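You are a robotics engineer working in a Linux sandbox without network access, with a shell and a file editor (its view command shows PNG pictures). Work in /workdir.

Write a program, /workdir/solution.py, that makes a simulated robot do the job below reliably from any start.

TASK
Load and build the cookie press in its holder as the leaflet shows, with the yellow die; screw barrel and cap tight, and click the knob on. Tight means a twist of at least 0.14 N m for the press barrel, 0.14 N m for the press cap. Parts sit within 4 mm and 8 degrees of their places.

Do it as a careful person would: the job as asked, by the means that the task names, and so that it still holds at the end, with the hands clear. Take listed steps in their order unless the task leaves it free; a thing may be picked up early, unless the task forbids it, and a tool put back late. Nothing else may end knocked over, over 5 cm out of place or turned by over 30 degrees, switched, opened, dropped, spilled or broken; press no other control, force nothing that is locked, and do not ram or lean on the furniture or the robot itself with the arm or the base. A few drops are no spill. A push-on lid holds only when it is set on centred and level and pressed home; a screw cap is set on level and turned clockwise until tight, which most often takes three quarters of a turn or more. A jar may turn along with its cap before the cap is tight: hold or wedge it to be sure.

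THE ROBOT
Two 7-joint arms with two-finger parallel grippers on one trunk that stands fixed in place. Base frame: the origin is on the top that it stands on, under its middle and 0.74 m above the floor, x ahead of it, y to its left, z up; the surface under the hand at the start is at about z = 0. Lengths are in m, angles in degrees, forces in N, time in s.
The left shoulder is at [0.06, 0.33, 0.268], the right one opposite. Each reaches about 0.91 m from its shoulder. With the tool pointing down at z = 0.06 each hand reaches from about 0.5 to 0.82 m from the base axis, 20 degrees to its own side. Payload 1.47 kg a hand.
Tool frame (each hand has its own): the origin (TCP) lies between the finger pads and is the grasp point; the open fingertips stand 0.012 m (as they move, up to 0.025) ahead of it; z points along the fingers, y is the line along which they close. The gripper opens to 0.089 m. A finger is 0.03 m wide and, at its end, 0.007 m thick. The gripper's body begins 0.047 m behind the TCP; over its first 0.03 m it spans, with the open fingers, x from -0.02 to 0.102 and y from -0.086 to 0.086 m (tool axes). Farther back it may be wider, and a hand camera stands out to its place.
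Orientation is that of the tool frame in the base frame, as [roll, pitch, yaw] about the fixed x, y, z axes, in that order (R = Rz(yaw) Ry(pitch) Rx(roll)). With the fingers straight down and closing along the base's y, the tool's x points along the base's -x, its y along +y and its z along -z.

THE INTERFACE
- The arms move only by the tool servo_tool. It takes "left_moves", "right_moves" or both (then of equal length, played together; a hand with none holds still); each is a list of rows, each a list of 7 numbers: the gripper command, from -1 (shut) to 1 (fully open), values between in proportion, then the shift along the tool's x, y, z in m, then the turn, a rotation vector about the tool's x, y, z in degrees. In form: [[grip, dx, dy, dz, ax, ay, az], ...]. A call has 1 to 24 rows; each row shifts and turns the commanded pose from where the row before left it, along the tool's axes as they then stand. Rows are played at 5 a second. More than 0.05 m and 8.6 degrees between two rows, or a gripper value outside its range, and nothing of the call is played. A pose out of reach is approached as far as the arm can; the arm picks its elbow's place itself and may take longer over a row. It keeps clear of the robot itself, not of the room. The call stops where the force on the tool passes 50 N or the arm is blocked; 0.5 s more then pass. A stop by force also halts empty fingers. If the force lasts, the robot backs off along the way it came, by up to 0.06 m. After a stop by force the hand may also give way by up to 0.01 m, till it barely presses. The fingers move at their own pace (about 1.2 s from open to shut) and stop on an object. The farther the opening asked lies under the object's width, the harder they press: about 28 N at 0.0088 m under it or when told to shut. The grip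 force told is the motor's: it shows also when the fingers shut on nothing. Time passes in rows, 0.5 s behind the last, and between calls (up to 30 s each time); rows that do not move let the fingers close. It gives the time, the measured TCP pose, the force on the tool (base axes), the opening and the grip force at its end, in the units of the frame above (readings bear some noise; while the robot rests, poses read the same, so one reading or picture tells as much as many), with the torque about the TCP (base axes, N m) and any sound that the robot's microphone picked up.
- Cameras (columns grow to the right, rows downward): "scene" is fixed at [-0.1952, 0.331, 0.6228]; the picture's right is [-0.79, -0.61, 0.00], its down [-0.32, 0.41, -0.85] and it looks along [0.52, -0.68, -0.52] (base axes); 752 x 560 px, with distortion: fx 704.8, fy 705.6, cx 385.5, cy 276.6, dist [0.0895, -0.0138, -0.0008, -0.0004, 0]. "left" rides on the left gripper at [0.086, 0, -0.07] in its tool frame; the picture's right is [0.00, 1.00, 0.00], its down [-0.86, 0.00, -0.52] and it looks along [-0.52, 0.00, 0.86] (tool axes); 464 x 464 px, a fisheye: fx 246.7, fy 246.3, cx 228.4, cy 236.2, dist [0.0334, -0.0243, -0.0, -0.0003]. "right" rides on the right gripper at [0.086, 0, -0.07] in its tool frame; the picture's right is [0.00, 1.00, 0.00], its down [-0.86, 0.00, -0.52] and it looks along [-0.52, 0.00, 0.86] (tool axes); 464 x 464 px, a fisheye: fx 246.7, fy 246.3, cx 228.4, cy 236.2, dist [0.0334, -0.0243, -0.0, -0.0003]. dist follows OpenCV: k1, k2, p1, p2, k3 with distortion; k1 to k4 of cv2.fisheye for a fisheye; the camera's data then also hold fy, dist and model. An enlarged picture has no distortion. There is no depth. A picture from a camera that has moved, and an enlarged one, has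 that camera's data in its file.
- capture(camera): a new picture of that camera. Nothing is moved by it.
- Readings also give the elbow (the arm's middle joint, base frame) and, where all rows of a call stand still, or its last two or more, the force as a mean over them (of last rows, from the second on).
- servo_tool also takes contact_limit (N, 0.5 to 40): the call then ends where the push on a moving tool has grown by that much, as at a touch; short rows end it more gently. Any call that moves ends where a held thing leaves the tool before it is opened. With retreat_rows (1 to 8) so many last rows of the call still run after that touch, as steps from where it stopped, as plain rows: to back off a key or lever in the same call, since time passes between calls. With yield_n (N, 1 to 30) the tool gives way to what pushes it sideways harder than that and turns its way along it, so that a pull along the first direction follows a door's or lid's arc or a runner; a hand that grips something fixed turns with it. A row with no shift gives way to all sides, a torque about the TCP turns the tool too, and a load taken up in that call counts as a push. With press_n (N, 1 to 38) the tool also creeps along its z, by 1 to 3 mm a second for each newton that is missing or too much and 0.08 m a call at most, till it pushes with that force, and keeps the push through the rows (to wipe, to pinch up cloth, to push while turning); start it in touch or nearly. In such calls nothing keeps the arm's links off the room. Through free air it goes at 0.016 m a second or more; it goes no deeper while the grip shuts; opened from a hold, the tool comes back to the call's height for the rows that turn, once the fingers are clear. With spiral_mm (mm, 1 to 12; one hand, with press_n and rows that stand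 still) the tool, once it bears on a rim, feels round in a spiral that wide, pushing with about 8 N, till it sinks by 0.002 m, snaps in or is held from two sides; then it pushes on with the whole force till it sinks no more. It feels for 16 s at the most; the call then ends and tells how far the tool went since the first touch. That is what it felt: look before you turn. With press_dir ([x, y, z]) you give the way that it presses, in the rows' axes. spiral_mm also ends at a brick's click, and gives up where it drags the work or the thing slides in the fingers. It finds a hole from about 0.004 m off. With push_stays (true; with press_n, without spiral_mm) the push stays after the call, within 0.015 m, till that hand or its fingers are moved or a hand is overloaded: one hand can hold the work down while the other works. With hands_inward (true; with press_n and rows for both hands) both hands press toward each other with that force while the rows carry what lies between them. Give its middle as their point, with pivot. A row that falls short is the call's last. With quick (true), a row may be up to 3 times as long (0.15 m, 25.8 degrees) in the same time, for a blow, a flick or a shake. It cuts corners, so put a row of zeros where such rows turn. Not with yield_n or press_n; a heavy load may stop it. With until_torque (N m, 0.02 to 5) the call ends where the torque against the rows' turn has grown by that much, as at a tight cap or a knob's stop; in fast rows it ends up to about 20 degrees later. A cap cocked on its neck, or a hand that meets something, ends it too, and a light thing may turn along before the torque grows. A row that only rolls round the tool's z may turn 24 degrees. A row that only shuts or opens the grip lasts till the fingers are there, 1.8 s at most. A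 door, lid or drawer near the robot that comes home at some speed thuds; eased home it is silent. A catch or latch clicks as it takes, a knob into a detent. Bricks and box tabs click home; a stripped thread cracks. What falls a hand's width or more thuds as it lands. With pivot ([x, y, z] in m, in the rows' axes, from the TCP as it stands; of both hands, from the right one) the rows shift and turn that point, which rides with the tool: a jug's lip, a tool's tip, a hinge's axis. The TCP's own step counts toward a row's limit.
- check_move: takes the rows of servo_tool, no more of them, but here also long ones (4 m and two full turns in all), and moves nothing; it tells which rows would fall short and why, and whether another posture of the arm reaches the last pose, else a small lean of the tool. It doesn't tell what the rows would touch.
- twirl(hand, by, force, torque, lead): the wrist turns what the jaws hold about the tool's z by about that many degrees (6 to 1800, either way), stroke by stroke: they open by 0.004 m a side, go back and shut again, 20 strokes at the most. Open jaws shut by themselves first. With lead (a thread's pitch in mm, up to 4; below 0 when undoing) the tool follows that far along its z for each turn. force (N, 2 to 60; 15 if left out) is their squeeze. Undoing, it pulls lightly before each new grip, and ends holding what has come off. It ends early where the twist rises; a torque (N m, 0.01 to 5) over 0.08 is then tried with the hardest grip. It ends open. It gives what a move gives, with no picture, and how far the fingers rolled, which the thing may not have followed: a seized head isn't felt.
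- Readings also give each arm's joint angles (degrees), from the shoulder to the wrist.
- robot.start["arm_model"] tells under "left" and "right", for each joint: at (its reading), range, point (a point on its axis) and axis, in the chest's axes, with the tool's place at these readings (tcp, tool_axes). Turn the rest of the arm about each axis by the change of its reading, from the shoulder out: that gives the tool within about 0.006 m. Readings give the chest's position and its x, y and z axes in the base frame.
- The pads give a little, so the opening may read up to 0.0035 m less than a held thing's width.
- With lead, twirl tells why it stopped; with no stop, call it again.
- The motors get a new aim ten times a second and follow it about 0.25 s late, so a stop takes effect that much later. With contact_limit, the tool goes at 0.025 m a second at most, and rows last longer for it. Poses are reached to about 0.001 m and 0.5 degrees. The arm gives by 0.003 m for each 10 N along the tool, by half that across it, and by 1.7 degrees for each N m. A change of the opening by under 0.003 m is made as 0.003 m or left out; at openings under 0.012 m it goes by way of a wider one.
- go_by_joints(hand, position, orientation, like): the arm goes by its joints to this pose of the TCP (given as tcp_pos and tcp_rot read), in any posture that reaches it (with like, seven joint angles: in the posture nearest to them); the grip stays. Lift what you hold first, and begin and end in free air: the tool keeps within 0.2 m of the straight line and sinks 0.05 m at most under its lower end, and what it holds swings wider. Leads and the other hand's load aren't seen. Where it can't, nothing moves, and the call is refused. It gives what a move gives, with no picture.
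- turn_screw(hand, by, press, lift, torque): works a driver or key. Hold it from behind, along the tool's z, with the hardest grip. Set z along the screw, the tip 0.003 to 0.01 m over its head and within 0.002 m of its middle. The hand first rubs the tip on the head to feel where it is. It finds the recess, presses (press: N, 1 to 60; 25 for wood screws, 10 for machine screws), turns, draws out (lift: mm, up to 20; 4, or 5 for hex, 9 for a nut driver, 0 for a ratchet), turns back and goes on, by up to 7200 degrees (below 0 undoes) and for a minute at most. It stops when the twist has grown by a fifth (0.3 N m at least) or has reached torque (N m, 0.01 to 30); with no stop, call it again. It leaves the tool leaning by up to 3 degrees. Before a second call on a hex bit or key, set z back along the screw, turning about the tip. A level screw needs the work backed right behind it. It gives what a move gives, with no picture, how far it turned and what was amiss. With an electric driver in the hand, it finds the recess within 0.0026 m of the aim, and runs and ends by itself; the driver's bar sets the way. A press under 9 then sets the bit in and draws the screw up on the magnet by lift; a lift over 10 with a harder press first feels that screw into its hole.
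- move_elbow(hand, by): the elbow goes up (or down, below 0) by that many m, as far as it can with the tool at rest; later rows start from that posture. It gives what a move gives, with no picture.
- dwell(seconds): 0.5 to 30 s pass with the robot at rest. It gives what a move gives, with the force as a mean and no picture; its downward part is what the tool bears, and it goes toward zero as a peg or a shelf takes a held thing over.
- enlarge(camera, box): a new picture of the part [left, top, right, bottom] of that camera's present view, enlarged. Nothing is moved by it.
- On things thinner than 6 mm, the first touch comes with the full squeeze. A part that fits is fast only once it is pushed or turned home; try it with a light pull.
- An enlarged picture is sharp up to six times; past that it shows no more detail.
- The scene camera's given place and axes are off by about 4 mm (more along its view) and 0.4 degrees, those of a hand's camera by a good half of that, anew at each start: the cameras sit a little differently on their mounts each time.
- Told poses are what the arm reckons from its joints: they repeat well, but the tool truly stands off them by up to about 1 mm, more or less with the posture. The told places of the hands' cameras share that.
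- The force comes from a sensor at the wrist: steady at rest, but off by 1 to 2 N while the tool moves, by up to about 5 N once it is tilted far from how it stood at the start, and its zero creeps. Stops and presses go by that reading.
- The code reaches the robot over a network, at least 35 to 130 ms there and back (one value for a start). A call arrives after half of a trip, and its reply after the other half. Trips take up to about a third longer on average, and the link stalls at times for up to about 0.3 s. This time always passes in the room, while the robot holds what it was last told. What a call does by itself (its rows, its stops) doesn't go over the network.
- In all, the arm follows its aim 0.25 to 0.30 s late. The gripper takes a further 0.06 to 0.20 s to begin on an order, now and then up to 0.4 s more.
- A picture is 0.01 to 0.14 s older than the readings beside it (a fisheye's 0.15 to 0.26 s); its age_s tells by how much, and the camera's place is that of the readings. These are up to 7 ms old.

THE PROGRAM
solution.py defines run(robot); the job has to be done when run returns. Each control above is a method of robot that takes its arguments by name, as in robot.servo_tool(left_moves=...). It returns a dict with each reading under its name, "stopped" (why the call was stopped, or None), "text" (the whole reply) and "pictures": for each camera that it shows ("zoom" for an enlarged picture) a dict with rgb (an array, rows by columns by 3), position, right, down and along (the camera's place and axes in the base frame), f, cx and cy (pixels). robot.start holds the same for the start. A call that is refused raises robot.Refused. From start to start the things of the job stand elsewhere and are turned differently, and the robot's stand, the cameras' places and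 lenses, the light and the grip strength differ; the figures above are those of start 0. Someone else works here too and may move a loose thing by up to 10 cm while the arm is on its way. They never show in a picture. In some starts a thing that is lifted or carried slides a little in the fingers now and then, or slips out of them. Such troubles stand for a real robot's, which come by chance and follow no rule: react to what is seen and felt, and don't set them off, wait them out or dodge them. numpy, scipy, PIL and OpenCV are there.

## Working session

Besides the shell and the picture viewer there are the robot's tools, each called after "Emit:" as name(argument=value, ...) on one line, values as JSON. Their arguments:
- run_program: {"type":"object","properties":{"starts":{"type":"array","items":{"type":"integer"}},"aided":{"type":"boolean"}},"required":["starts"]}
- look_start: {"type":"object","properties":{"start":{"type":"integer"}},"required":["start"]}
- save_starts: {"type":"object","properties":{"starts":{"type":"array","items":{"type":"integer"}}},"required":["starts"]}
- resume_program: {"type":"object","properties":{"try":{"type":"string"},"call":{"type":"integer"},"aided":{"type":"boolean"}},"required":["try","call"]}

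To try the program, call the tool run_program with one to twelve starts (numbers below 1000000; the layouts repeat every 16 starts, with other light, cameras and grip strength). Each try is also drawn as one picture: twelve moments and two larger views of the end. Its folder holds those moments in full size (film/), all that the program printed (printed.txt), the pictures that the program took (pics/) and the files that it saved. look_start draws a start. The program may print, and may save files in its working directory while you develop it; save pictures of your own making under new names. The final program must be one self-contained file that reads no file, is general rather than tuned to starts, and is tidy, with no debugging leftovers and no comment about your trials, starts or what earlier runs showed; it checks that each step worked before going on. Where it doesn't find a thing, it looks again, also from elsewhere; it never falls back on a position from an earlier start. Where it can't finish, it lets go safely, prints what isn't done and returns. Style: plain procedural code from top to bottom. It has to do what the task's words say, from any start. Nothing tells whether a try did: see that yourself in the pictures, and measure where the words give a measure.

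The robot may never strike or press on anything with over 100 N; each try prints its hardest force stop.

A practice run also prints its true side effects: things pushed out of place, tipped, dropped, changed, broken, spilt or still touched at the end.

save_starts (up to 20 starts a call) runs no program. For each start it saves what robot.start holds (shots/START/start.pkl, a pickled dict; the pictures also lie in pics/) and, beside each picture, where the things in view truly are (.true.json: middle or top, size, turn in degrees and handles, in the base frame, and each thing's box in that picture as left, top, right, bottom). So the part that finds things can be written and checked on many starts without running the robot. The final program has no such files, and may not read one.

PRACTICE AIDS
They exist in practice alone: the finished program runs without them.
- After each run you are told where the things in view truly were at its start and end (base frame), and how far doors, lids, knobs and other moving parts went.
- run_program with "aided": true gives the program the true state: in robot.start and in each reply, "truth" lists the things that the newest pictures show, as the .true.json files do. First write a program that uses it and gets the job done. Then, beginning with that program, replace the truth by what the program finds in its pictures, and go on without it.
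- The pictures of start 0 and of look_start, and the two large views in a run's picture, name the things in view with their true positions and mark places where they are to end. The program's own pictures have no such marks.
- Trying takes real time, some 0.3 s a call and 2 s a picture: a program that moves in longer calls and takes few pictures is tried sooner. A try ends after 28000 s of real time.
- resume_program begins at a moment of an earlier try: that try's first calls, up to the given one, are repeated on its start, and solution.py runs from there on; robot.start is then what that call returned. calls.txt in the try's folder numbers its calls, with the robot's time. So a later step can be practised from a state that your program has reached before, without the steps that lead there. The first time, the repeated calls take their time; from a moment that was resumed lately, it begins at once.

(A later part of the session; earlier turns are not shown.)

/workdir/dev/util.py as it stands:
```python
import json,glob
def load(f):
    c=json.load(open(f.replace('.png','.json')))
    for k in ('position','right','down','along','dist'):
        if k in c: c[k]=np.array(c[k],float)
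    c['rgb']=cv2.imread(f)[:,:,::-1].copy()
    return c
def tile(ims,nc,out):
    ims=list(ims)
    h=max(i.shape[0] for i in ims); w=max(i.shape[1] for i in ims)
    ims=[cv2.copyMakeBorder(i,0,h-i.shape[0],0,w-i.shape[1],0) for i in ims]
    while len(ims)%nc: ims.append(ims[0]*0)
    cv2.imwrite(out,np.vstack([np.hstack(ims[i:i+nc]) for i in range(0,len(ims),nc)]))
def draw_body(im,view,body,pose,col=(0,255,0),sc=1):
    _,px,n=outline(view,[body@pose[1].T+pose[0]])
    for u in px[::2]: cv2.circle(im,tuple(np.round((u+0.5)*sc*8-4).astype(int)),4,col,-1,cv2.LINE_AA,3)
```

```bash
cd /workdir && cat src/g_plan.py src/z_debug.py
```

```text
# ---------------------------------------------------------------- what stands on the table

# The parts in the leaflet's order. For each: its width in the jaws, the opening to ask for, the stretch of
# its axis that the pads may cover, and how high up on it the fingertips are when it is taken for fitting.
GRIP = {"ring": (0.054, 0.0, (0.003, 0.021), 0.0115), "die": (0.0408, 0.0, (0.001, 0.007), 0.003),
        "barrel": (0.0452, 0.0, (0.034, 0.054), 0.055), "cocoa": (0.034, 0.030, (0.003, 0.025), 0.017),
        "vanilla": (0.034, 0.030, (0.003, 0.025), 0.017), "piston": (0.010, 0.0, (0.035, 0.06), 0.05),
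        "cap": (0.054, 0.0, (0.002, 0.015), 0.002), "knob": (0.0315, 0.0, (0.010, 0.020), 0.005)}
# The height of each part's underside in the finished press.
SEAT = {"ring": 0.012, "die": 0.016, "barrel": 0.025, "cocoa": 0.024, "vanilla": 0.052, "piston": 0.080,
        "cap": 0.103, "knob": 0.141}
HOVER = 0.105
JAW_PLAY = 0.016


def part_balls(name, pose):
    """A part as balls along its axis."""
    balls = []
    for points in pieces(name):
        radius, low, high = np.linalg.norm(points[:, :2], axis=1).max(), points[:, 2].min(), points[:, 2].max()
        count = int((high - low) / 0.02) + 1
        step = (high - low) / count
        balls += [(*(pose[0] + pose[1][:, 2] * z), np.hypot(radius, step / 2)) for z in low + step * (np.arange(count) + 0.5)]
    return np.array(balls)


def part_posts(name, pose):
    """A part as upright cylinders (x, y, radius, height)."""
    if abs(pose[1][2, 2]) > 0.9:
        return [(*pose[0][:2], np.linalg.norm(points[:, :2], axis=1).max(), (points @ pose[1][2]).max() + pose[0][2])
                for points in pieces(name)]
    return [(x, y, radius, z + radius) for x, y, z, radius in part_balls(name, pose)]


def seated(name, hand="right"):
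    """A part's pose in the finished press, as a hand reckons it."""
    x, y, yaw = S["holder"][hand]
    return np.array([x, y, SEAT[name]]), turn(UP, yaw + 30)


def press_posts():
    """The holder and what has been built in it."""
    x, y, yaw = S["holder"]["right"]
    plate = [(*([x, y] + turn(UP, yaw)[:2, :2] @ [a, b]), 0.03, 0.014) for a in (-0.02, 0.02) for b in (-0.03, 0.03)]
    return plate + [(x, y, 0.04, 0.021)] + [post for name in S["built"] for post in part_posts(name, seated(name))]


def loose_posts(without=None):
    return S["clutter"] + [post for name, pose in S["things"].items() if name != without for post in part_posts(name, pose)]


def all_posts(without=None):
    return (press_posts() if S["holder"] else []) + loose_posts(without)


def find_clutter(views):
    """Covers with posts whatever else stands on the worktop."""
    known = gap_to_posts(GRID.reshape(-1, 1, 3), np.zeros(1), all_posts()).reshape(GRID.shape[:2]) < 0.012
    other = ndimage.binary_opening((votes(views, "table") + votes(views, "dark") < 0.4) & ~known, iterations=2)
    depth = ndimage.distance_transform_edt(ndimage.binary_fill_holes(other)) * CELL
    posts = []
    while depth.max() > 0.005:
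        cell = np.unravel_index(np.argmax(depth), depth.shape)
        posts.append((*GRID[cell][:2], depth[cell] + 0.003, 0.032))
        depth[np.linalg.norm(GRID - GRID[cell], axis=2) < depth[cell] + 0.005] = 0
    return posts


# ---------------------------------------------------------------- planning

def resting_arm(hand):
    """The other arm as it will stand while this hand works."""
    return S["helper"] if S["helper"] is not None else berth(OTHER[hand], PARKED[OTHER[hand]])


def ways_down(hand, p, R, width, posts, rises=(0, 0.05, HOVER), swivels=SWIVELS):
    """The ways to tool poses from straight above, best first: [(merit, index of the pose, posture on top)]."""
    p = np.broadcast_to(p, (len(R), 3))
    index, q = postures(hand, p + rises[0] * UP, R, swivels)
    room = np.full(len(q), 0.012)
    for rise in rises:
        if not len(q):
            return []
        q, sound = inverse(hand, p[index] + rise * UP, R[index], q)
        balls = hand_balls(FULL_OPENING if rise == HOVER else width)
        room = np.minimum(room, clearance(hand, q, balls, posts, resting_arm(hand)))
        sound &= room > 0
        index, q, room = index[sound], q[sound], room[sound]
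    merit = room - 4e-5 * np.abs(q[:, 2]) - 4e-6 * np.abs(q - posture(hand)).sum(1)
    shunned = np.reshape(S["shunned"][hand], (-1, 7))
    return [(merit[k], index[k], q[k]) for k in np.argsort(-merit) if np.all(np.abs(shunned - q[k]).max(1) > 12)]


def heading(vector):
    return np.degrees(np.arctan2(vector[1], vector[0]))


def is_upright(pose):
    return pose[1][2, 2] > 0.9


def grasp_yaws(name, pose):
    """The tool's yaws at which the jaws close squarely on a part."""
    if abs(pose[1][2, 2]) < 0.9:
        return heading(pose[1][:, 2]) + np.array([0.0, 180.0])
    return heading(pose[1][:, 0]) + np.arange(0.0, 360, 60 if name == "ring" else 15)


def grasp_point(name, pose, R, tilt, lowest):
    """How deep the pads can cover a part, and the TCP's place for it. The fingertips keep above the height
    lowest, also when the part is set down again after a tilt about the jaws' line."""
    width, _, stretch, _ = GRIP[name]
    tip, middle = tip_reach(width), np.mean(stretch)
    axis = (np.linspace(*stretch, 7)[:, None] - middle) * (R.T @ pose[1][:, 2])
    shifts = np.stack(np.meshgrid(np.arange(-0.012, 0.0125, 0.002), [0.0], np.arange(-0.03, -0.005, 0.0005)), -1).reshape(-1, 3)
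    on_pad = axis - shifts[:, None]
    depth = np.minimum(0.015 - np.abs(on_pad[..., 0]), tip - on_pad[..., 2])
    cover = np.clip(depth, 0, 0.005).mean(1) - 0.01 * np.linalg.norm(shifts - [0, 0, 0.01 - tip], axis=1)
    for swing in (np.eye(3), turn(-R[:, 1], tilt)):
        origin, axes = on_table(name, pose[0], swing @ pose[1])
        up = (swing @ R)[2]
        cover[origin[2] + middle * axes[2, 2] + shifts @ up + tip * up[2] - 0.015 * abs(up[0]) < lowest] = -1
    return cover.max(), pose[0] + middle * pose[1][:, 2] + R @ shifts[np.argmax(cover)]


def plan_grasps(name, pose, grasps, hands, jaw_play=JAW_PLAY):
    """The ways to take a part by grasps (merit, p, R, tilt to come), best first."""
    plans = []
    width = GRIP[name][0] + jaw_play
    for hand in hands if grasps else ():
        merits, p, R, tilts = (np.array(column) for column in zip(*grasps))
        for merit, k, q in ways_down(hand, p, R, width, all_posts(without=name)):
            plans.append({"merit": merit + merits[k] + 0.003 * (hand == S["active"]), "hand": hand, "q": q,
                          "width": width, "tilt": tilts[k], "hold": (R[k].T @ (pose[0] - p[k]), R[k].T @ pose[1])})
    return sorted(plans, key=lambda plan: -plan["merit"])


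def plan_fitting_grasps(name, pose, hands):
    """The ways to take an upright part from straight above, as it is held for fitting."""
    p = pose[0] + (GRIP[name][3] + tip_reach(GRIP[name][0])) * UP
    grasps = [(0.0, p, tool_axes(yaw), 0.0) for yaw in grasp_yaws(name, pose)]
    return plan_grasps(name, pose, grasps, hands) if is_upright(pose) else []


def plan_moving_grasps(name, pose, righting, lowest, jaw_play):
    """The ways to take a part so as to set it down elsewhere; when righting, a quarter turn nearer to upright."""
    grasps = []
    for yaw in grasp_yaws(name, pose):
        slant = np.degrees(np.arctan2(pose[1][:, 2] @ turn(UP, yaw)[:, 0], pose[1][2, 2]))
        either_way = name in ("cocoa", "vanilla") or abs(slant) > 135
        for tilt in (0.0,) if not righting else (90.0, -90.0) if either_way else (-slant,):
            for lean in np.arange(-60.0, 61, 7.5 if righting else 15):
                R = tool_axes(yaw, lean)
                cover, p = grasp_point(name, pose, R, tilt, lowest)
                if abs(lean + tilt) <= 61 and cover > 0.0007:
                    grasps.append((2 * cover - 2e-4 * max(abs(lean), abs(lean + tilt)), p, R, tilt))
    return plan_grasps(name, pose, grasps, HANDS, jaw_play)


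def free_spots(name):
    """Places with room round them, well away from the walls and the arms' feet, best first."""
    cells = GRID[::5, ::5][S["worktop"][::5, ::5]]
    points = cells[:, None]
    room = np.minimum(gap_to_posts(points, np.zeros(1), all_posts(without=name)), gap_to_room(points, np.zeros(1)) - 0.04)
    for foot in [S["arm"][hand]["foot"] for hand in HANDS] + [np.zeros(3)]:
        room = np.minimum(room, np.linalg.norm(cells - foot, axis=1) - 0.13)
    away = np.linalg.norm(cells[:, :2] - S["holder"]["right"][:2], axis=1)
    merit = np.where((room > 0.04) & (cells[:, 0] > 0.12), np.minimum(room, 0.07) - 0.05 * away, -1)
    spots = []
    while merit.max() > -1 and len(spots) < 14:
        spots.append(cells[np.argmax(merit)])
        merit[np.linalg.norm(cells - spots[-1], axis=1) < 0.045] = -1
    return spots


def settled(name, R):
    """The attitude in which a part that was set down with these axes comes to rest."""
    if abs(R[2, 2]) < 0.9:
        return turn(UP, heading(R[:, 2]) + 90) @ turn([1, 0, 0], LYING_TILT.get(name, 90.0))
    upright = R[2, 2] > 0 or name in ("cocoa", "vanilla")
    return turn(UP, heading(R[:, 0])) @ turn([1, 0, 0], 0.0 if upright else 180.0)


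def ways_to_set_down(hand, name, hold, lean, suits):
    """Yields ways to set a held part on a free spot with the tool at this lean: upright in a pose that
    suits, or else so that it can be righted from there."""
    R = np.array([tool_axes(yaw, lean) for yaw in np.arange(0.0, 360, 20)])
    for spot in free_spots(name):
        p = np.array([on_table(name, spot, axes @ hold[1])[0] for axes in R]) - R @ hold[0]
        ways = {k: q for _, k, q in reversed(ways_down(hand, p, R, GRIP[name][0] + JAW_PLAY, all_posts(without=name)))}
        for k in sorted(ways, key=lambda k: np.abs(ways[k] - posture(hand)) @ [1, 1, 1, 1, 1, 1, 0.4]):
            pose = on_table(name, spot, settled(name, R[k] @ hold[1]))
            if suits(pose) if is_upright(pose) else plan_moving_grasps(name, pose, True, 0.002, JAW_PLAY + 0.004):
                yield {"q": ways[k], "p": p[k], "R": R[k], "pose": pose}
                break
            if is_upright(pose):
                break


def lean_of(R):
    return np.degrees(np.arctan2(-R[2, 0], -R[2, 2]))


def plan_staging(name, suits):
    """A grasp and a set-down that bring a part nearer to standing upright in a pose that suits.

    Where there is no room to right it, it is only moved, at need with the jaws barely open and not so far down.
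    """
    pose = S["things"][name]
    manners = [(True, 0.002, JAW_PLAY), (False, 0.002, JAW_PLAY), (False, 0.002, 0.007), (False, 0.017, 0.007)]
    for manner in manners[1:] if is_upright(pose) else manners:
        tried = set()
        for plan in plan_moving_grasps(name, pose, *manner):
            lean = lean_of(pose[1] @ plan["hold"][1].T) + plan["tilt"]
            if (plan["hand"], round(lean)) not in tried:
                tried.add((plan["hand"], round(lean)))
                if any(ways_to_set_down(plan["hand"], name, plan["hold"], lean, suits)):
                    return dict(plan, lean=lean)
    return None


import pickle
RESUME = None
np.set_printoptions(precision=4, suppress=True, linewidth=200)
NAMES = {'cocoa': 'cocoa dough', 'vanilla': 'vanilla dough'}


_print = print


def debug(*a):
    with open('log.txt', 'a') as f:
        _print('[%d]' % S.get('calls', 0), *a, file=f)


def print(*a):
    debug('PRINT', *a)
    _print(*a)


def state(h, tag=''):
    r = S['now']
    debug(tag, h[0], r[h + '_tcp_pos'], 'yaw', r[h + '_tcp_rot'][2], 'F', r[h + '_wrist_force'], 'Tz', r[h + '_torque'][2], 'w', r[h + '_width'], r[h + '_finger_force'], (r['stopped'] or '')[:40], r.get('heard') or '')


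def true_of(name, near):
    things = [t for t in S.get('truth') or [] if t['name'] == NAMES.get(name, 'press ' + name)]
    return min(things, key=lambda t: np.linalg.norm(np.array(t['centre']) - near)) if things else None


def draw(view, name, pose, tag):
    im = view['rgb'][:, :, ::-1].copy()
    im[view['clear'] == 0] = im[view['clear'] == 0] * 0.8 + np.array([0, 40, 0])
    _, px, _ = outline(view, [b @ pose[1].T + pose[0] for b in pieces(name)])
    for u in px[::2]:
        cv2.circle(im, tuple(np.round(u * 8).astype(int)), 8, (0, 255, 0), -1, cv2.LINE_AA, 3)
    cv2.imwrite('d%03d_%s_%s.jpg' % (S.get('calls', 0), tag, name), im)
    t = true_of(name, middle_of(name, pose))
    if t:
        extra = ''
        if tag == 'hold':
            extra = 'true slide %s' % np.round(tool_pose(view['hand'])[1].T @ (t['centre'] - middle_of(name, held_pose(view['hand']))) * 1000, 1)
        debug('   truth', tag, name, 'error', np.round((middle_of(name, pose) - t['centre']) * 1000, 1), 'tilt', t['tilt'], 'yaw', t['yaw'], extra)
    pickle.dump({'view': {k: v for k, v in view.items() if k in ('eye', 'axes', 'f', 'fy', 'cx', 'cy', 'model', 'dist', 'hand')}, 'clear': view['clear'] > 0.5, 'name': name, 'pose': pose, 'truth': t,
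                 'tool': tool_pose(view['hand']), 'opening': opening(view['hand']), 'held': S['held'], 'table': S['table'], 'rgb': view['rgb']}, open('d%03d_%s_%s.pkl' % (S.get('calls', 0), tag, name), 'wb'))


def check_hold(hand):
    if S.get('truth'):
        draw(look_closely(hand, S['held'][0], held_pose(hand), 0.015), S['held'][0], held_pose(hand), 'hold')


def snap(hand, point):
    view = close_view(hand, point, 0.04)
    if view is not None:
        draw(view, 'cap', seated('cap', hand), 'snap')


_call, _fit, _fit_knob, _survey, _learn_arm, _learn_lens = call, fit, fit_knob, survey, learn_arm, learn_lens


def call(control, **arguments):
    S['calls'] = S.get('calls', 0) + 1
    reply = _call(control, **arguments)
    if reply.get('truth'):
        S['truth'] = reply['truth']
    if reply.get('heard') and 'snap' not in str(reply.get('heard')):
        debug('HEARD', reply['heard'])
    if reply.get('stopped') and 'as much as was asked' not in reply['stopped']:
        debug('STOPPED', control, reply['stopped'][:200])
    return reply


def checkpoint(name):
    keep = {k: v for k, v in S.items() if k not in ('robot', 'ranked')}
    keep['now'] = {k: v for k, v in S['now'].items() if k != 'pictures'}
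    pickle.dump(keep, open('s%03d_%s.pkl' % (S['calls'], name), 'wb'))
    debug('====', name, S["now"]["time_s"])


def fit(name):
    if name in S['built']:
        return True
    checkpoint(name)
    return _fit(name)


def fit_knob():
    checkpoint('knob')
    return _fit_knob()


def saved():
    return pickle.load(open('/workdir/runs/' + RESUME, 'rb'))


def learn_arm(hand):
    if RESUME:
        S['now'] = saved()['now']
    return saved()['arm'][hand] if RESUME else _learn_arm(hand)


def learn_lens(hand):
    return saved()['lens'][hand] if RESUME else _learn_lens(hand)


def survey(stray):
    if RESUME:
        S.update(saved())
        return True
    return _survey(stray)
```

```bash
cd /workdir && cat src/h_hold.py
```

```text
# ---------------------------------------------------------------- looking round

# Where each hand takes its pictures of the table from, and at which yaws.
LOOKOUTS = {"right": ((0.30, -0.28, 0.32), (150, 90, 0, -90)), "left": ((0.27, -0.02, 0.32), (-170, -90, 0, 90))}


def go(hand, q):
    """Takes an arm, with what it holds, to a posture."""
    balls = hand_balls(opening(hand))
    if S["held"] and hand == S["active"]:
        balls = np.r_[balls, part_balls(*S["held"])]
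    return travel(hand, q, balls, all_posts())


def park(hand):
    return np.abs(posture(hand) - PARKED[hand]).max() < 10 or go(hand, PARKED[hand])


def engage(hand):
    """Makes this hand the one that works, with the other out of its way."""
    S["active"] = hand
    return S["helper"] is not None or park(OTHER[hand])


def visit(hand, p, R, swivels=SWIVELS):
    """Takes the open hand to the best of some poses."""
    ways = ways_down(hand, p, R, FULL_OPENING, all_posts(), rises=(0,), swivels=swivels)
    return bool(ways) and go(hand, ways[0][2])


def picture_table(stray):
    """Pictures of the table by both hands, from places up to stray away from the usual ones."""
    views = []
    for hand in (S["active"], OTHER[S["active"]]):
        place, yaws = LOOKOUTS[hand]
        if engage(hand):
            set_grip(hand, FULL_OPENING)
            for yaw in yaws:
                p = place + stray * S["random"].uniform(-1, 1, 3) * [1, 1, 0]
                if any(visit(hand, p, tool_axes(yaw + aside)[None]) for aside in (0.0, -25.0, 25.0)):
                    views.append(wide_view(hand))
    return views


def read_table(views):
    """Notes where the loose parts and the other things stand. Parts that are still in their places are left out of the search."""
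    press = np.concatenate([np.zeros((0, 4))] + [part_balls(name, seated(name)) for name in S["built"]])
    for view in views:
        keep_to_worktop(mark_colours(view))
        view["clear"] *= unhidden(view, press)
    S["things"] = {name: pose for name, pose in S["things"].items() if is_there(views, name, pose)}
    for view in views:
        for name, (p, R) in S["things"].items():
            for body in pieces(name):
                cv2.fillConvexPoly(view["clear"], cv2.convexHull(project(view, body @ R.T + p).round().astype(np.int32)), 0)
    S["things"].update(find_things([name for name in GRIP if name not in S["built"] + list(S["things"])], views))
    S["clutter"] = []
    S["clutter"] = find_clutter(views)
    debug('things', ' '.join('%s %.0f %.0f %.0f;' % (n, *(middle_of(n, p)[:2] * 1000), p[1][2, 2]) for n, p in S['things'].items()))  # DEBUG


def locate(name):
    """Makes sure that a part's place is known, looking again from other places if it isn't."""
    for stray in (0.0, 0.05, 0.08):
        if name not in S["things"]:
            print("Looking for the", name)
            read_table(picture_table(stray))
    return name in S["things"]


def calibrate(hand, holder):
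    """Measures the holder's place and the camera's mounting error together, from four sides."""
    p = np.r_[holder[:2], 0.125]
    R = np.array([tool_axes(yaw) for yaw in np.arange(0.0, 360, 15)])
    choices = {swivel: ways_down(hand, p, R, FULL_OPENING, all_posts(), (-0.07, 0.12, 0), [swivel]) for swivel in SWIVELS}
    swivel = max(SWIVELS, key=lambda s: len(choices[s]) - abs(s) / 10)
    ways = sorted((q for _, _, q in choices[swivel]), key=lambda q: q[6])
    if not (ways and engage(hand)):
        return False
    views = []
    for k in np.linspace(0, len(ways) - 1, 8).astype(int)[1::2]:
        if go(hand, ways[k]):
            views.append(close_view(hand, p * [1, 1, 0.1], 0.08))
    fit = np.r_[holder, S["offset"][hand]]
    for _ in range(2):
        fit = fit_holder([corrected(view, fit[3:]) for view in views if view], fit[:3], fit[3:])
        if fit is None:
            return False
    S["holder"][hand], S["offset"][hand], S["swivel"][hand] = fit[:3], fit[3:], swivel
    return True


def survey(stray):
    """Finds the room, the holder and the parts, and calibrates both hands."""
    S["headroom"] = 0.27
    views = picture_table(stray)
    if {view["hand"] for view in views} != set(HANDS):
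        return False
    S["table"] = {hand: table_colour([view for view in views if view["hand"] == hand]) for hand in HANDS}
    find_room([mark_colours(view) for view in views])
    S["things"] = find_things(list(BODY), [keep_to_worktop(view) for view in views])
    if "holder" not in S["things"]:
        return False
    p, R = S["things"].pop("holder")
    S["holder"] = dict.fromkeys(HANDS, np.r_[p[:2], heading(R[:, 0])])
    S["worktop"] &= np.any(np.abs((GRID - p) @ R[:, :2]) > [0.043, 0.053], axis=2)
    S["headroom"] = 0.095
    if not all(calibrate(hand, S["holder"][hand]) for hand in (S["active"], OTHER[S["active"]])):
        return False
    views = [corrected(view, S["offset"][view["hand"]]) for view in views]
    S["things"] = {}
    read_table([{key: value for key, value in view.items() if key != "cells"} for view in views])
    if len(S["things"]) == len(GRIP):
        S["foreign"] = S["clutter"]
    return True


# ---------------------------------------------------------------- taking and setting down

def look_closely(hand, name, pose, margin):
    return close_view(hand, middle_of(name, pose), np.linalg.norm(np.ptp(BODY[name], axis=0)) / 2 + margin)


def features(view, name, pose):
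    """A part's convex pieces, and the circle on the end face that is turned toward the camera."""
    facing = unit(view["eye"] - middle_of(name, pose)) @ pose[1][:, 2]
    face = [solid([FACES[name][int(facing > 0)]])] if name in FACES and abs(facing) > 0.35 else []
    return pieces(name) + face


def exact_pose(view, name, score, pose):
    """Fits a part's outline from a rough pose with this overlap; returns the support and the pose."""
    if score < 0.25:
        return 0.0, pose
    turns = [UP] if name == "ring" or abs(pose[1][2, 2]) < 0.9 else []
    pose, support = fit_outline(view, features(view, name, pose), pose, np.eye(3)[:2], turns)
    debug('inspect', name, 'score %.2f support %.2f' % (score, support), np.round(middle_of(name, pose) * 1000, 1), 'up %.1f' % pose[1][2, 2])  # DEBUG
    return support, pose


def recognise(view, name, expected):
    """The pose that explains a close picture of a part best, with its support; the expected attitude is favoured."""
    support, pose = exact_pose(view, name, *match([view], name, expected))
    fits = [(support + 0.05, pose)]
    if support < 0.8:
        tries = [match([view], name, on_table(name, middle_of(name, expected), R)) for R in resting_attitudes(name)]
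        tries.sort(key=lambda t: -t[0])
        for up, count in ((1, 2), (-1, 2), (0, 4)):
            fits += [exact_pose(view, name, *t) for t in [t for t in tries if round(t[1][1][2, 2]) == up][:count]]
    return max(fits, key=lambda fit: fit[0])


def inspect(hand, name, expected):
    """A part's exact pose on the table, from a close look at where it should be; None if it isn't there."""
    view = look_closely(hand, name, expected, 0.04 if name == "piston" else 0.02)
    if view is None:
        return None
    support, pose = recognise(keep_to_worktop(mark_colours(view)), name, expected)
    draw(view, name, pose, 'inspect')  # DEBUG
    if name == "barrel" and pose[1][:, 2] @ expected[1][:, 2] < 0:
        pose = turned_over(name, pose)
    return pose if support > 0.45 else None


def holds(hand, name):
    """Whether the jaws are shut on something as wide as this part."""
    return -0.004 < opening(hand) - GRIP[name][0] < 0.008 and S["now"][hand + "_finger_force"] > 0.8


def tool_for(pose, hold):
    """The tool's pose that gives a part, held in this way, this pose."""
    R = pose[1] @ hold[1].T
    return pose[0] - R @ hold[0], R


def held_pose(hand):
    p, R = tool_pose(hand)
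    return p + R @ S["held"][1][0], R @ S["held"][1][1]


def rise(hand, height, pace=0.025):
    """Lifts the tool; it goes on where it was stopped only because something slipped."""
    p, R = tool_pose(hand)
    if move(hand, p + height * UP, R, pace=pace):
        move(hand, p + height * UP, R, pace=pace, contact_limit=10)


def let_go(hand, width, height=HOVER):
    S["held"] = None
    set_grip(hand, width)
    rise(hand, height)


def still_holds(hand):
    """Whether the part is still in the jaws; if it isn't, they open and it counts as lost."""
    if S["held"] and not holds(hand, S["held"][0]):
        print("The", S["held"][0], "has slipped out")
        S["held"] = None
        S["grip"][hand] = 0.0
    return S["held"] is not None


def pick(name, plan):
    """Takes a part off the table. If that fails, the part's place is corrected or forgotten."""
    hand = plan["hand"]
    debug('pick', name, hand, 'lean %.0f' % lean_of(S["things"][name][1] @ plan["hold"][1].T), np.round(plan["q"]))  # DEBUG
    if not (engage(hand) and go(hand, plan["q"])):
        return False
    set_grip(hand, FULL_OPENING)
    expected = S["things"].pop(name)
    pose = inspect(hand, name, expected)
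    if pose is None:
        return False
    if name != "ring" and abs(pose[1][2, 2]) > 0.9 and pose[1][:, 2] @ expected[1][:, 2] > 0.9:
        pose = pose[0], expected[1]
    swing = Rotation.from_matrix(pose[1] @ expected[1].T).magnitude()
    if np.linalg.norm(middle_of(name, pose) - middle_of(name, expected)) > 0.008 or swing > 0.2:
        S["things"][name] = pose
        return False
    p, R = tool_for(pose, plan["hold"])
    set_grip(hand, plan["width"])
    align(hand, p + HOVER * UP, R)
    if not move(hand, p, R, pace=0.005, contact_limit=4) and align(hand, p, R):
        set_grip(hand, GRIP[name][1])
        state(hand, 'gripped')  # DEBUG
        if holds(hand, name):
            S["held"] = name, plan["hold"]
            rise(hand, HOVER)
            return still_holds(hand)
        set_grip(hand, plan["width"])
    else:
        S["shunned"][hand].append(plan["q"])
    state(hand, 'missed')  # DEBUG
    print("Missed the", name)
    rise(hand, p[2] + HOVER - tool_pose(hand)[0][2])
    return False


def anywhere(pose):
    return True


def set_down(hand, lean, suits=anywhere):
    """Sets the held part on a free spot, with the tool at this lean; tells whether the hand is free."""
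    name, hold = S["held"]
    plan = next((plan for plan in ways_to_set_down(hand, name, hold, lean, suits) if go(hand, plan["q"])), None)
    if plan and still_holds(hand):
        check_hold(hand)  # DEBUG
        move(hand, plan["p"] + 0.025 * UP, plan["R"])
        move(hand, plan["p"] - 0.008 * UP, plan["R"], pace=0.002, contact_limit=2)
        state(hand, 'set down %.1f' % ((tool_pose(hand)[0] - plan["p"])[2] * 1000))  # DEBUG
        if still_holds(hand):
            S["things"][name] = plan["pose"]
        let_go(hand, GRIP[name][0] + JAW_PLAY)
    return not still_holds(hand)


def stage(name, suits):
    """Moves a part toward a pose that suits; where it is boxed in, its nearest neighbour is moved instead."""
    middle = middle_of(name, S["things"][name])
    for part in sorted(S["things"], key=lambda n: np.linalg.norm(middle_of(n, S["things"][n]) - middle))[:2]:
        wanted = suits if part == name else anywhere
        plan = plan_staging(part, wanted)
        if plan:
            if pick(part, plan) and not set_down(plan["hand"], plan["lean"], wanted):
                set_down(plan["hand"], plan["lean"] - plan["tilt"])
            return
    S["things"].pop(name)


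def make_ready(name, suits):
    """Brings a part to stand in a pose that suits."""
    for _ in range(8):
        if S["held"] or not locate(name):
            return False
        if suits(S["things"][name]):
            return True
        stage(name, suits)
    return False
```

```bash
cd /workdir && cat src/i_build.py; cat dev/t8.py
```

```text
# ---------------------------------------------------------------- building the press

# For each part, three heights of its underside: the edge that it has to pass, how far down it is carried,
# and below which it is surely past that edge.
WAY_IN = {"ring": (0.021, 0.012, 0.018), "die": (0.034, 0.0315, 0.0335), "barrel": (0.034, 0.031, 0.033),
          "cocoa": (0.113, 0.098, 0.105), "vanilla": (0.113, 0.098, 0.105), "piston": (0.113, 0.080, 0.102),
          "cap": (0.150, 0.112, 0.128), "knob": (0.168, 0.160, 0.162)}
# For each part, a circle (radius, height) on its top that shows from above once it is in place.
IN_VIEW = {"ring": (0.0245, 0.034), "die": (0.015, 0.024), "cocoa": (0.01, 0.052), "vanilla": (0.01, 0.080),
           "piston": (0.014, 0.0895), "cap": (0.02, 0.119), "knob": (0.012, 0.165)}
# For each rigid part, the opening at which the fingertips come down on its top, and that top's height.
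TOP = {"ring": (0.044, 0.034), "die": (0.0, 0.024), "barrel": (0.038, 0.113), "cap": (0.03, 0.119),
       "knob": (0.0, 0.165)}
FEEL_ROUND = [np.zeros(3)] * 2 + list(0.0018 * turn(UP, np.arange(0.0, 360, 60))[:, :, 0])
SCREWED = ("barrel", "cap")
TIGHT = 0.3
TRIES = 5
LIFT = 0.018


def grip_height(name):
    """How far the TCP is above the underside of a part that is held for fitting."""
    return GRIP[name][3] + tip_reach(GRIP[name][0])


def clearing_height(name):
    return max(WAY_IN[name][0] + 0.05, HOVER)


def free_stroke(hand, name, q):
    """How far the hand can turn clockwise at the height for screwing, from the posture on top."""
    p, R, _ = forward(hand, q)
    p[0, 2] = SEAT[name] + grip_height(name)
    q, balls = q[None], hand_balls(GRIP[name][0] + JAW_PLAY)
    for stroke in range(0, 201, 20):
        q, sound = inverse(hand, p, turn(UP, -float(stroke)) @ R, q)
        wrapped = stroke and abs(q[0, 6] - roll) > 90
        if wrapped or not sound[0] or clearance(hand, q, balls, loose_posts(), resting_arm(hand))[0] < 0:
            return stroke - 20
        roll = q[0, 6]
    return 200


def plan_station(hand, name):
    """The posture above the press from which a part goes in, with plain table behind it for the camera."""
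    p, axes = seated(name, hand)
    R = np.array([tool_axes(yaw) for yaw in grasp_yaws(name, (p, axes))])
    low, top = WAY_IN[name][1], clearing_height(name)
    p[2] = low + grip_height(name)
    plans = []
    for swivels in ([S["swivel"][hand]], SWIVELS):
        for merit, k, q in ways_down(hand, p, R, GRIP[name][0] + JAW_PLAY, loose_posts(name), (0, top - low), swivels):
            eye = p + (top - low) * UP + R[k] @ S["lens"][hand]["eye"]
            middle = middle_of(name, (np.r_[p[:2], top], axes))
            behind = (eye + (middle - eye) * eye[2] / (eye[2] - middle[2]))[None, None]
            plain = min(gap_to_posts(behind, np.zeros(1), all_posts(name) + feet())[0], gap_to_room(behind, np.zeros(1))[0])
            stroke = free_stroke(hand, name, q) if name in SCREWED else 200
            if stroke >= 60:
                plans.append((merit + 0.15 * min(plain, 0.08) + 5e-5 * stroke, q, R[k], stroke))
        if plans:
            return max(plans, key=lambda plan: plan[0])[1:]
    return None


def feet():
    return [(*foot[:2], 0.07, 0.3) for foot in [S["arm"][hand]["foot"] for hand in HANDS] + [np.zeros(3)]]


def underside(hand):
    pose = held_pose(hand)
    return min(pose[0][2], turned_over(S["held"][0], pose)[0][2])


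def draw_out(hand, margin):
    """Lifts the held part gently till it is this far above the edge that it went in by."""
    height = WAY_IN[S["held"][0]][0] + margin - underside(hand)
    if height > 0.001:
        rise(hand, height, pace=0.0015)


def lower_at(hand, aside, R, height):
    """Lowers the held part, this far aside of the press's axis, till it touches or its underside is at a height."""
    p = np.r_[S["holder"][hand][:2], 0] + aside - R @ S["held"][1][0]
    align(hand, p + underside(hand) * UP, R)
    move(hand, p + height * UP, R, pace=0.002, contact_limit=3)
    state(hand, 'lowered %s to %.1f' % (S["held"][0], underside(hand) * 1000))  # DEBUG
    return still_holds(hand)


def measure_slide(hand, R):
    """Sets the held part on the edge of its opening, to feel how far it has slid down in the jaws."""
    name, (origin, axes) = S["held"]
    draw_out(hand, 0.02)
    if lower_at(hand, 0.007 * R[:, 1], R, WAY_IN[name][0] - 0.002):
        slide = underside(hand) - WAY_IN[name][0]
        if slide > 0.002:
            S["held"] = name, (origin - slide * R[2], axes)


def lower_in(hand, R):
    """Lowers the held part into the press; where it catches on an edge, it is tried a little aside."""
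    name, hold = S["held"]
    edge, low, past = WAY_IN[name]
    lowest = low - {"cocoa": 0.0, "vanilla": 0.0, "barrel": 0.004}.get(name, 0.005)
    move(hand, np.r_[S["holder"][hand][:2], edge + 0.025] - R @ hold[0], R)
    for k, aside in enumerate(FEEL_ROUND):
        if k == 1 and name in ("ring", "barrel", "knob"):
            measure_slide(hand, R)
        if not still_holds(hand):
            return False
        draw_out(hand, 0.004)
        if lower_at(hand, aside, R, lowest) and underside(hand) < past:
            return True
    return False


def twist(hand):
    return S["now"][hand + "_torque"][2]


def screw(hand, name, R, stroke):
    """Screws the held part down stroke by stroke; tells whether it ends tight."""
    width, axis = GRIP[name][0] + 0.01, seated(name, hand)[0][:2]
    for _ in range(1500 // stroke + 2):
        set_grip(hand, width)
        back = (heading(R[:, 0]) - heading(tool_pose(hand)[1][:, 0]) + 90) % 360 - 90
        play(hand, [[0, 0, 0, 0, 0, -back / 10]] * 10 if back > 8 else [])
        align(hand, np.r_[axis, tool_pose(hand)[0][2]], R)
        zero = twist(hand)
        set_grip(hand, 0.0)
        stopped = play(hand, [[0, 0, 0, 0, 0, 10]] * (stroke // 10 - 2), press_n=4, until_torque=0.14)
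        state(hand, 'stroke %.1f' % (underside(hand) * 1000))  # DEBUG
        for _ in range(10 if stopped or twist(hand) - zero > 0.12 else 0):
            if twist(hand) - zero > TIGHT:
                break
            play(hand, [[0, 0, 0, 0, 0, 2]])
            state(hand, '  step')  # DEBUG
        if twist(hand) - zero > 0.8 * TIGHT:
            return True
    return False


def feel_top(hand, name):
    """Feels with the fingertips how far a part's top stands above its right height."""
    width, height = TOP[name]
    p = np.r_[S["holder"][hand][:2], height + tip_reach(width)]
    set_grip(hand, width)
    move(hand, p + 0.025 * UP)
    move(hand, p - 0.006 * UP, pace=0.0015, contact_limit=3)
    excess = tool_pose(hand)[0][2] - p[2]
    state(hand, 'felt %s %.1f' % (name, excess * 1000))  # DEBUG
    move(hand, p + 0.05 * UP)
    return excess


def is_in_place(hand, name):
    """Looks down into the press for the part's colour where its top should be."""
    centre = seated(name, hand)[0] * [1, 1, 0]
    R = np.array([tool_axes(yaw) for yaw in np.arange(0.0, 360, 20)])
    set_grip(hand, FULL_OPENING)
    if not visit(hand, centre + (clearing_height(name) + 0.03) * UP - R @ S["lens"][hand]["eye"] * [1, 1, 0], R):
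        return False
    view = mark_colours(close_view(hand, centre + IN_VIEW[name][1] * UP, 0.045))
    pixels = project(view, centre + solid([IN_VIEW[name]]))[None]
    share = sample(view["grey" if name == "piston" else COLOUR[name]], pixels).mean()
    debug('in place', name, '%.2f' % share)  # DEBUG
    draw(view, name, seated(name, hand), 'place')  # DEBUG
    return share > 0.6


def fitting_plans(name, pose):
    return plan_fitting_grasps(name, pose, [hand for hand in HANDS if plan_station(hand, name)])


def put_back(hand):
    """Sets down again a part that couldn't be fitted."""
    if still_holds(hand):
        draw_out(hand, 0.015)
        rise(hand, max(0.0, clearing_height(S["held"][0]) - underside(hand)))
        set_down(hand, 0.0)


def put_in(name):
    """Fetches a part and lowers it into the press; returns the hand, its axes and its stroke, or None."""
    if not make_ready(name, lambda pose: fitting_plans(name, pose)):
        return None
    plan = fitting_plans(name, S["things"][name])[0]
    hand = plan["hand"]
    q, R, stroke = plan_station(hand, name)
    if not pick(name, plan):
        return None
    if go(hand, q) and still_holds(hand):
        check_hold(hand)  # DEBUG
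        if lower_in(hand, R):
            if name != "barrel" or underside(hand) > WAY_IN[name][1] - 0.0025:
                return hand, R, stroke
            print("The barrel's thread doesn't take; turning it end for end")
            S["held"] = name, turned_over(name, S["held"][1])
    put_back(hand)
    return None


def reach_round(hand, name, excess):
    """Brings the open jaws round a part that stands this much too high in the press; tells whether they got there."""
    R = tool_pose(hand)[1]
    origin, axes = seated(name, hand)
    p = origin + (excess + grip_height(name)) * UP
    set_grip(hand, GRIP[name][0] + JAW_PLAY)
    if move(hand, p, R, pace=0.004, contact_limit=4):
        rise(hand, 0.05)
        return False
    S["held"] = name, (-grip_height(name) * R[2], R.T @ axes)
    return True


def seek_in_press(name):
    """Goes to a part that may have fallen into its place; returns what put_in does."""
    for hand in HANDS:
        station = plan_station(hand, name)
        if station and engage(hand) and go(hand, station[0]):
            excess = feel_top(hand, name) if name in SCREWED else None
            if excess is None or (-0.004 < excess < 0.012 and reach_round(hand, name, excess)):
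                return hand, *station[1:]
            break
    return None


def take_out(hand, name, excess):
    """Lifts a part that doesn't seat out of the press again. A barrel that sank in loose is upside down."""
    print("The", name, "doesn't seat; taking it out again")
    if reach_round(hand, name, excess):
        set_grip(hand, 0.0)
        if name == "barrel" and excess < 0.003:
            S["held"] = name, turned_over(name, S["held"][1])
        put_back(hand)


def fit(name):
    """One try at fitting a part; tells whether it is then felt and seen to be in its place."""
    station = put_in(name) if locate(name) else seek_in_press(name)
    if station is None:
        return False
    hand, R, stroke = station
    fast = name not in SCREWED or screw(hand, name, R, stroke)
    let_go(hand, GRIP[name][0] + JAW_PLAY, clearing_height(name) + grip_height(name) - tool_pose(hand)[0][2])
    S["built"].append(name)
    excess = feel_top(hand, name) if name in TOP else 0.0
    if fast and abs(excess) < 0.003 and (name == "barrel" or is_in_place(hand, name)):
        return True
    S["built"].pop()
    if not fast or (name == "ring" and 0.003 < excess < 0.015):
        take_out(hand, name, excess)
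    return False


# ---------------------------------------------------------------- the knob

# The knob needs a harder push than the dough under the piston can bear. So one hand lifts the rod,
# the other, the helper, holds it from the side, and the first then presses the knob on.
ROD_TOP = 0.150
HELPER_HEIGHT = 0.139
HELPER_STANDOFF = 0.07


def rod_pinch(hand):
    """The TCP's place for pinching the top of the rod."""
    return np.r_[S["holder"][hand][:2], ROD_TOP - 0.009 + tip_reach(0.01)]


def away_from_rod(balls):
    """An arm's balls without those of the fingers at the rod, which the other hand has to come close to."""
    return balls[np.linalg.norm(balls[:, :3] - np.r_[S["holder"]["right"][:2], ROD_TOP], axis=1) > 0.06]


def plan_handover(hand):
    """Poses in which this hand holds the rod from above and the other one from the side, best first."""
    helper, plans = OTHER[hand], []
    R = np.array([tool_axes(yaw, -89.0) for yaw in np.arange(0.0, 360, 15)])
    p = np.r_[S["holder"][helper][:2], HELPER_HEIGHT] - 0.01 * R[:, :, 2]
    index, q = postures(helper, p, R)
    start, sound = inverse(helper, (p - HELPER_STANDOFF * R[:, :, 2])[index], R[index], q)
    for k, holding, standing in zip(index[sound], q[sound], start[sound]):
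        S["helper"] = away_from_rod(robot_balls(helper, holding, 0.03))
        axes = tool_axes(heading(R[k, :, 2]))
        for merit, _, above in ways_down(hand, rod_pinch(hand) + LIFT * UP, axes[None], 0.03, loose_posts("knob"), (0, 0.06))[:1]:
            builder = away_from_rod(robot_balls(hand, inverse(hand, rod_pinch(hand) + LIFT * UP, axes[None], above[None])[0][0], 0.01))
            room = clearance(helper, [holding, standing], hand_balls(0.03), loose_posts(), builder).min()
            if room > 0:
                plans.append({"merit": merit + min(room, 0.012) - 4e-5 * abs(holding[2]), "hand": hand, "q": above, "R": axes,
                              "helper": berth(helper, holding, 0.03), "standing": standing, "grip": (p[k], R[k])})
    S["helper"] = None
    return sorted(plans, key=lambda plan: -plan["merit"])


def knob_grasps(plan, pose):
    """The ways to take the knob while the helper holds the rod."""
    helper, S["helper"] = S["helper"], plan["helper"]
    plans = plan_fitting_grasps("knob", pose, [plan["hand"]])
    S["helper"] = helper
    return plans


def hand_rod_over(plan):
    """Lifts the piston off the dough and leaves its rod in the helper's jaws, with the top end free."""
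    hand, helper = plan["hand"], OTHER[plan["hand"]]
    if not engage(hand):
        return False
    set_grip(hand, 0.03)
    set_grip(helper, 0.03)
    S["helper"] = plan["helper"]
    if not (go(hand, plan["q"]) and go(helper, plan["standing"])):
        return False
    align(hand, rod_pinch(hand) + 0.03 * UP, plan["R"])
    if move(hand, rod_pinch(hand), plan["R"], pace=0.002, contact_limit=3):
        return False
    set_grip(hand, 0.0)
    state(hand, 'rod pinched')  # DEBUG
    if not holds(hand, "piston") or move(hand, rod_pinch(hand) + LIFT * UP, plan["R"], pace=0.003, contact_limit=5):
        return False
    state(hand, 'rod lifted')  # DEBUG
    p, R = plan["grip"]
    align(helper, p - 0.05 * R[:, 2], R)
    snap(helper, np.r_[S["holder"][helper][:2], 0.145])  # DEBUG
    if move(helper, p, R, pace=0.004, contact_limit=4):
        state(helper, 'helper stopped')  # DEBUG
        return False
    align(helper, p, R)
    state(helper, 'helper in')  # DEBUG
    set_grip(helper, 0.0)
    state(helper, 'helper shut')  # DEBUG
    if not holds(helper, "piston"):
        return False
    set_grip(hand, 0.03)
    rise(hand, 0.06)
    state(helper, 'helper alone')  # DEBUG
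    snap(hand, np.r_[S["holder"][hand][:2], 0.16])  # DEBUG
    return holds(helper, "piston")


def set_knob_on(plan):
    """Fetches the knob and sets it loosely on the held rod."""
    hand = plan["hand"]
    for _ in range(3):
        grasps = knob_grasps(plan, S["things"]["knob"]) if "knob" in S["things"] else []
        if not grasps:
            break
        if pick("knob", grasps[0]) and go(hand, plan["q"]) and still_holds(hand) and lower_in(hand, plan["R"]):
            let_go(hand, GRIP["knob"][0] + JAW_PLAY, 0.04)
            return True
        put_back(hand)
    return False


def click_knob(hand):
    """Presses on the knob's top with the shut fingers till it clicks."""
    top = np.r_[S["holder"][hand][:2], TOP["knob"][1] + LIFT + tip_reach(0.0)]
    set_grip(hand, 0.0)
    move(hand, top + 0.012 * UP)
    if not move(hand, top - 0.008 * UP, pace=0.0015, contact_limit=3):
        return False
    state(hand, 'knob top %.1f' % ((tool_pose(hand)[0] - top)[2] * 1000))  # DEBUG
    for force in (14, 18, 22, 26, 30):
        play(hand, np.zeros((8, 6)), press_n=force)
        state(hand, 'press %.1f' % ((tool_pose(hand)[0] - top)[2] * 1000))  # DEBUG
        state(OTHER[hand], '   helper')  # DEBUG
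        if "snap" in str(S["now"].get("heard")):
            return True
    return False


def withdraw_helper(plan):
    """Opens the helper's jaws and draws them back from the rod; tells whether they are clear of it."""
    helper = OTHER[plan["hand"]]
    p, R = plan["grip"]
    set_grip(helper, 0.03)
    for _ in range(4):
        if np.linalg.norm(tool_pose(helper)[0] - p) > HELPER_STANDOFF - 0.01:
            return True
        move(helper, p - HELPER_STANDOFF * R[:, 2], R, pace=0.005, contact_limit=8)
    return False


def fit_knob():
    """One try at clicking the knob on; tells whether it is then felt and seen to be in its place."""
    plans = sorted(plan_handover("right")[:6] + plan_handover("left")[:6], key=lambda plan: -plan["merit"])
    if not (plans and make_ready("knob", lambda pose: any(knob_grasps(plan, pose) for plan in plans))):
        return False
    plan = next(plan for plan in plans if knob_grasps(plan, S["things"]["knob"]))
    hand = plan["hand"]
    debug('handover', hand, np.round(plan["q"]), np.round(plan["standing"]), plan["merit"])  # DEBUG
    clicked = hand_rod_over(plan) and set_knob_on(plan) and click_knob(hand)
    if clicked:
        rise(hand, 0.015, pace=0.003)
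        if reach_round(hand, "knob", LIFT + 0.002):
            set_grip(hand, 0.0)
    free = withdraw_helper(plan)
    if free and clicked and still_holds(hand):
        move(hand, tool_pose(hand)[0] - (LIFT + 0.008) * UP, pace=0.0015, contact_limit=2)
        state(hand, 'knob down %.1f' % (underside(hand) * 1000))  # DEBUG
    if clicked or not S["held"]:
        let_go(hand, GRIP["knob"][0] + JAW_PLAY, 0.06)
    if not free:
        raise RuntimeError("the helping hand can't get clear of the rod")
    S["helper"] = None
    engage(hand)
    put_back(hand)
    S["built"].append("knob")
    if not (clicked and is_in_place(hand, "knob")):
        S["built"].pop()
    return "knob" in S["built"]


# ---------------------------------------------------------------- the job

def run(robot):
    S.clear()
    S.update(robot=robot, now=robot.start, grip=dict.fromkeys(HANDS, 1.0), random=np.random.default_rng(0),
             offset=dict.fromkeys(HANDS, np.zeros(6)), swivel={}, active="right", helper=None, held=None,
             holder={}, things={}, clutter=[], foreign=[], built=[], leaflets=[], shunned={hand: [] for hand in HANDS})
    S["arm"] = {hand: learn_arm(hand) for hand in HANDS}
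    S["lens"] = {hand: learn_lens(hand) for hand in HANDS}
    # Until the wall has been seen, the right arm goes no farther toward it than it stands now.
    balls = robot_balls("right", posture("right"))
    S["walls"] = [np.array([[0, 1, 0, (balls[:, 1] - balls[:, 3]).min() - 0.02]])]
    try:
        if any(survey(stray) for stray in (0.0, 0.05, 0.08)):
            for name in GRIP:
                S["shunned"] = {hand: [] for hand in HANDS}
                if not any(fit_knob() if name == "knob" else fit(name) for _ in range(TRIES)):
                    break
        put_back(S["active"])
        for hand in (S["active"], OTHER[S["active"]]):
            park(hand)
    except (robot.Refused, RuntimeError) as trouble:
        print("Had to stop:", trouble)
    if S["held"]:
        move(S["active"], tool_pose(S["active"])[0] - underside(S["active"]) * UP, pace=0.005, contact_limit=2)
        let_go(S["active"], GRIP[S["held"][0]][0] + JAW_PLAY)
    missing = [name for name in GRIP if name not in S["built"]]
    print("Not fitted: " + ", ".join(missing) if missing else "The press is built.")
import pickle,sys,glob,time
exec(open('/workdir/dev/util.py').read())
np.set_printoptions(precision=1,suppress=True,linewidth=170)
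def debug(*a): pass
rng=np.random.default_rng(0)
names=sys.argv[1].split(','); pat=sys.argv[2] if len(sys.argv)>2 else '0[12][0-9]_*'
ims=[]
for name in names:
  rows={}
  for f in sorted(glob.glob(f'/workdir/runs/{pat}/d*_inspect_{name}.pkl')):
    d=pickle.load(open(f,'rb')); t=d.get('truth')
    if not t: continue
    S['table']=d['table']; c=np.array(t['centre'])
    if np.linalg.norm(middle_of(name,d['pose'])-c)>0.015: continue
    v=mark_colours(dict(d['view'],rgb=d['rgb'],clear=d['clear'].astype(np.float32)))
    up=round(np.cos(np.radians(t['tilt'])))
    if name in ('barrel','cocoa','vanilla','die'): up=abs(up)
    att=resting_attitudes(name); bad=False
    for cls in {round(R[2,2]) for R in att}:
        R=att[rng.choice([k for k,R in enumerate(att) if round(R[2,2])==cls])]
        sup,pose=recognise(v,name,on_table(name,c+rng.uniform(-0.005,0.005,3),R))
        err=np.linalg.norm((middle_of(name,pose)-c)[:2])*1000
        rows.setdefault(up,[]).append((sup*100,err))
        if (round(pose[1][2,2])!=up or err>2.2 or sup<0.55) and not bad:
            bad=True; print('  ',f[14:],'true',t['tilt'],'expected',cls,'got',round(pose[1][2,2]),'sup %.2f err %.1f'%(sup,err))
            im=v['rgb'][:,:,::-1].copy(); im[v['clear']==0]=im[v['clear']==0]*0.8+np.array([0,40,0])
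            for u in outline(v,[b@pose[1].T+pose[0] for b in features(v,name,pose)])[1]: cv2.circle(im,tuple(np.round(u*8).astype(int)),8,(0,255,0),-1,cv2.LINE_AA,3)
            im=cv2.resize(im,(390,390)); cv2.putText(im,f[14:30],(3,14),0,0.5,(255,0,255),1); ims.append(im)
  for up,r in rows.items(): r=np.array(r); print(name,up,len(r),'support mean/min',r[:,0].mean().round(),r[:,0].min().round(),'err mean/max',r[:,1].mean().round(1),r[:,1].max().round(1))
if ims: tile(ims[:12],4,'/workdir/v/a.png')
```

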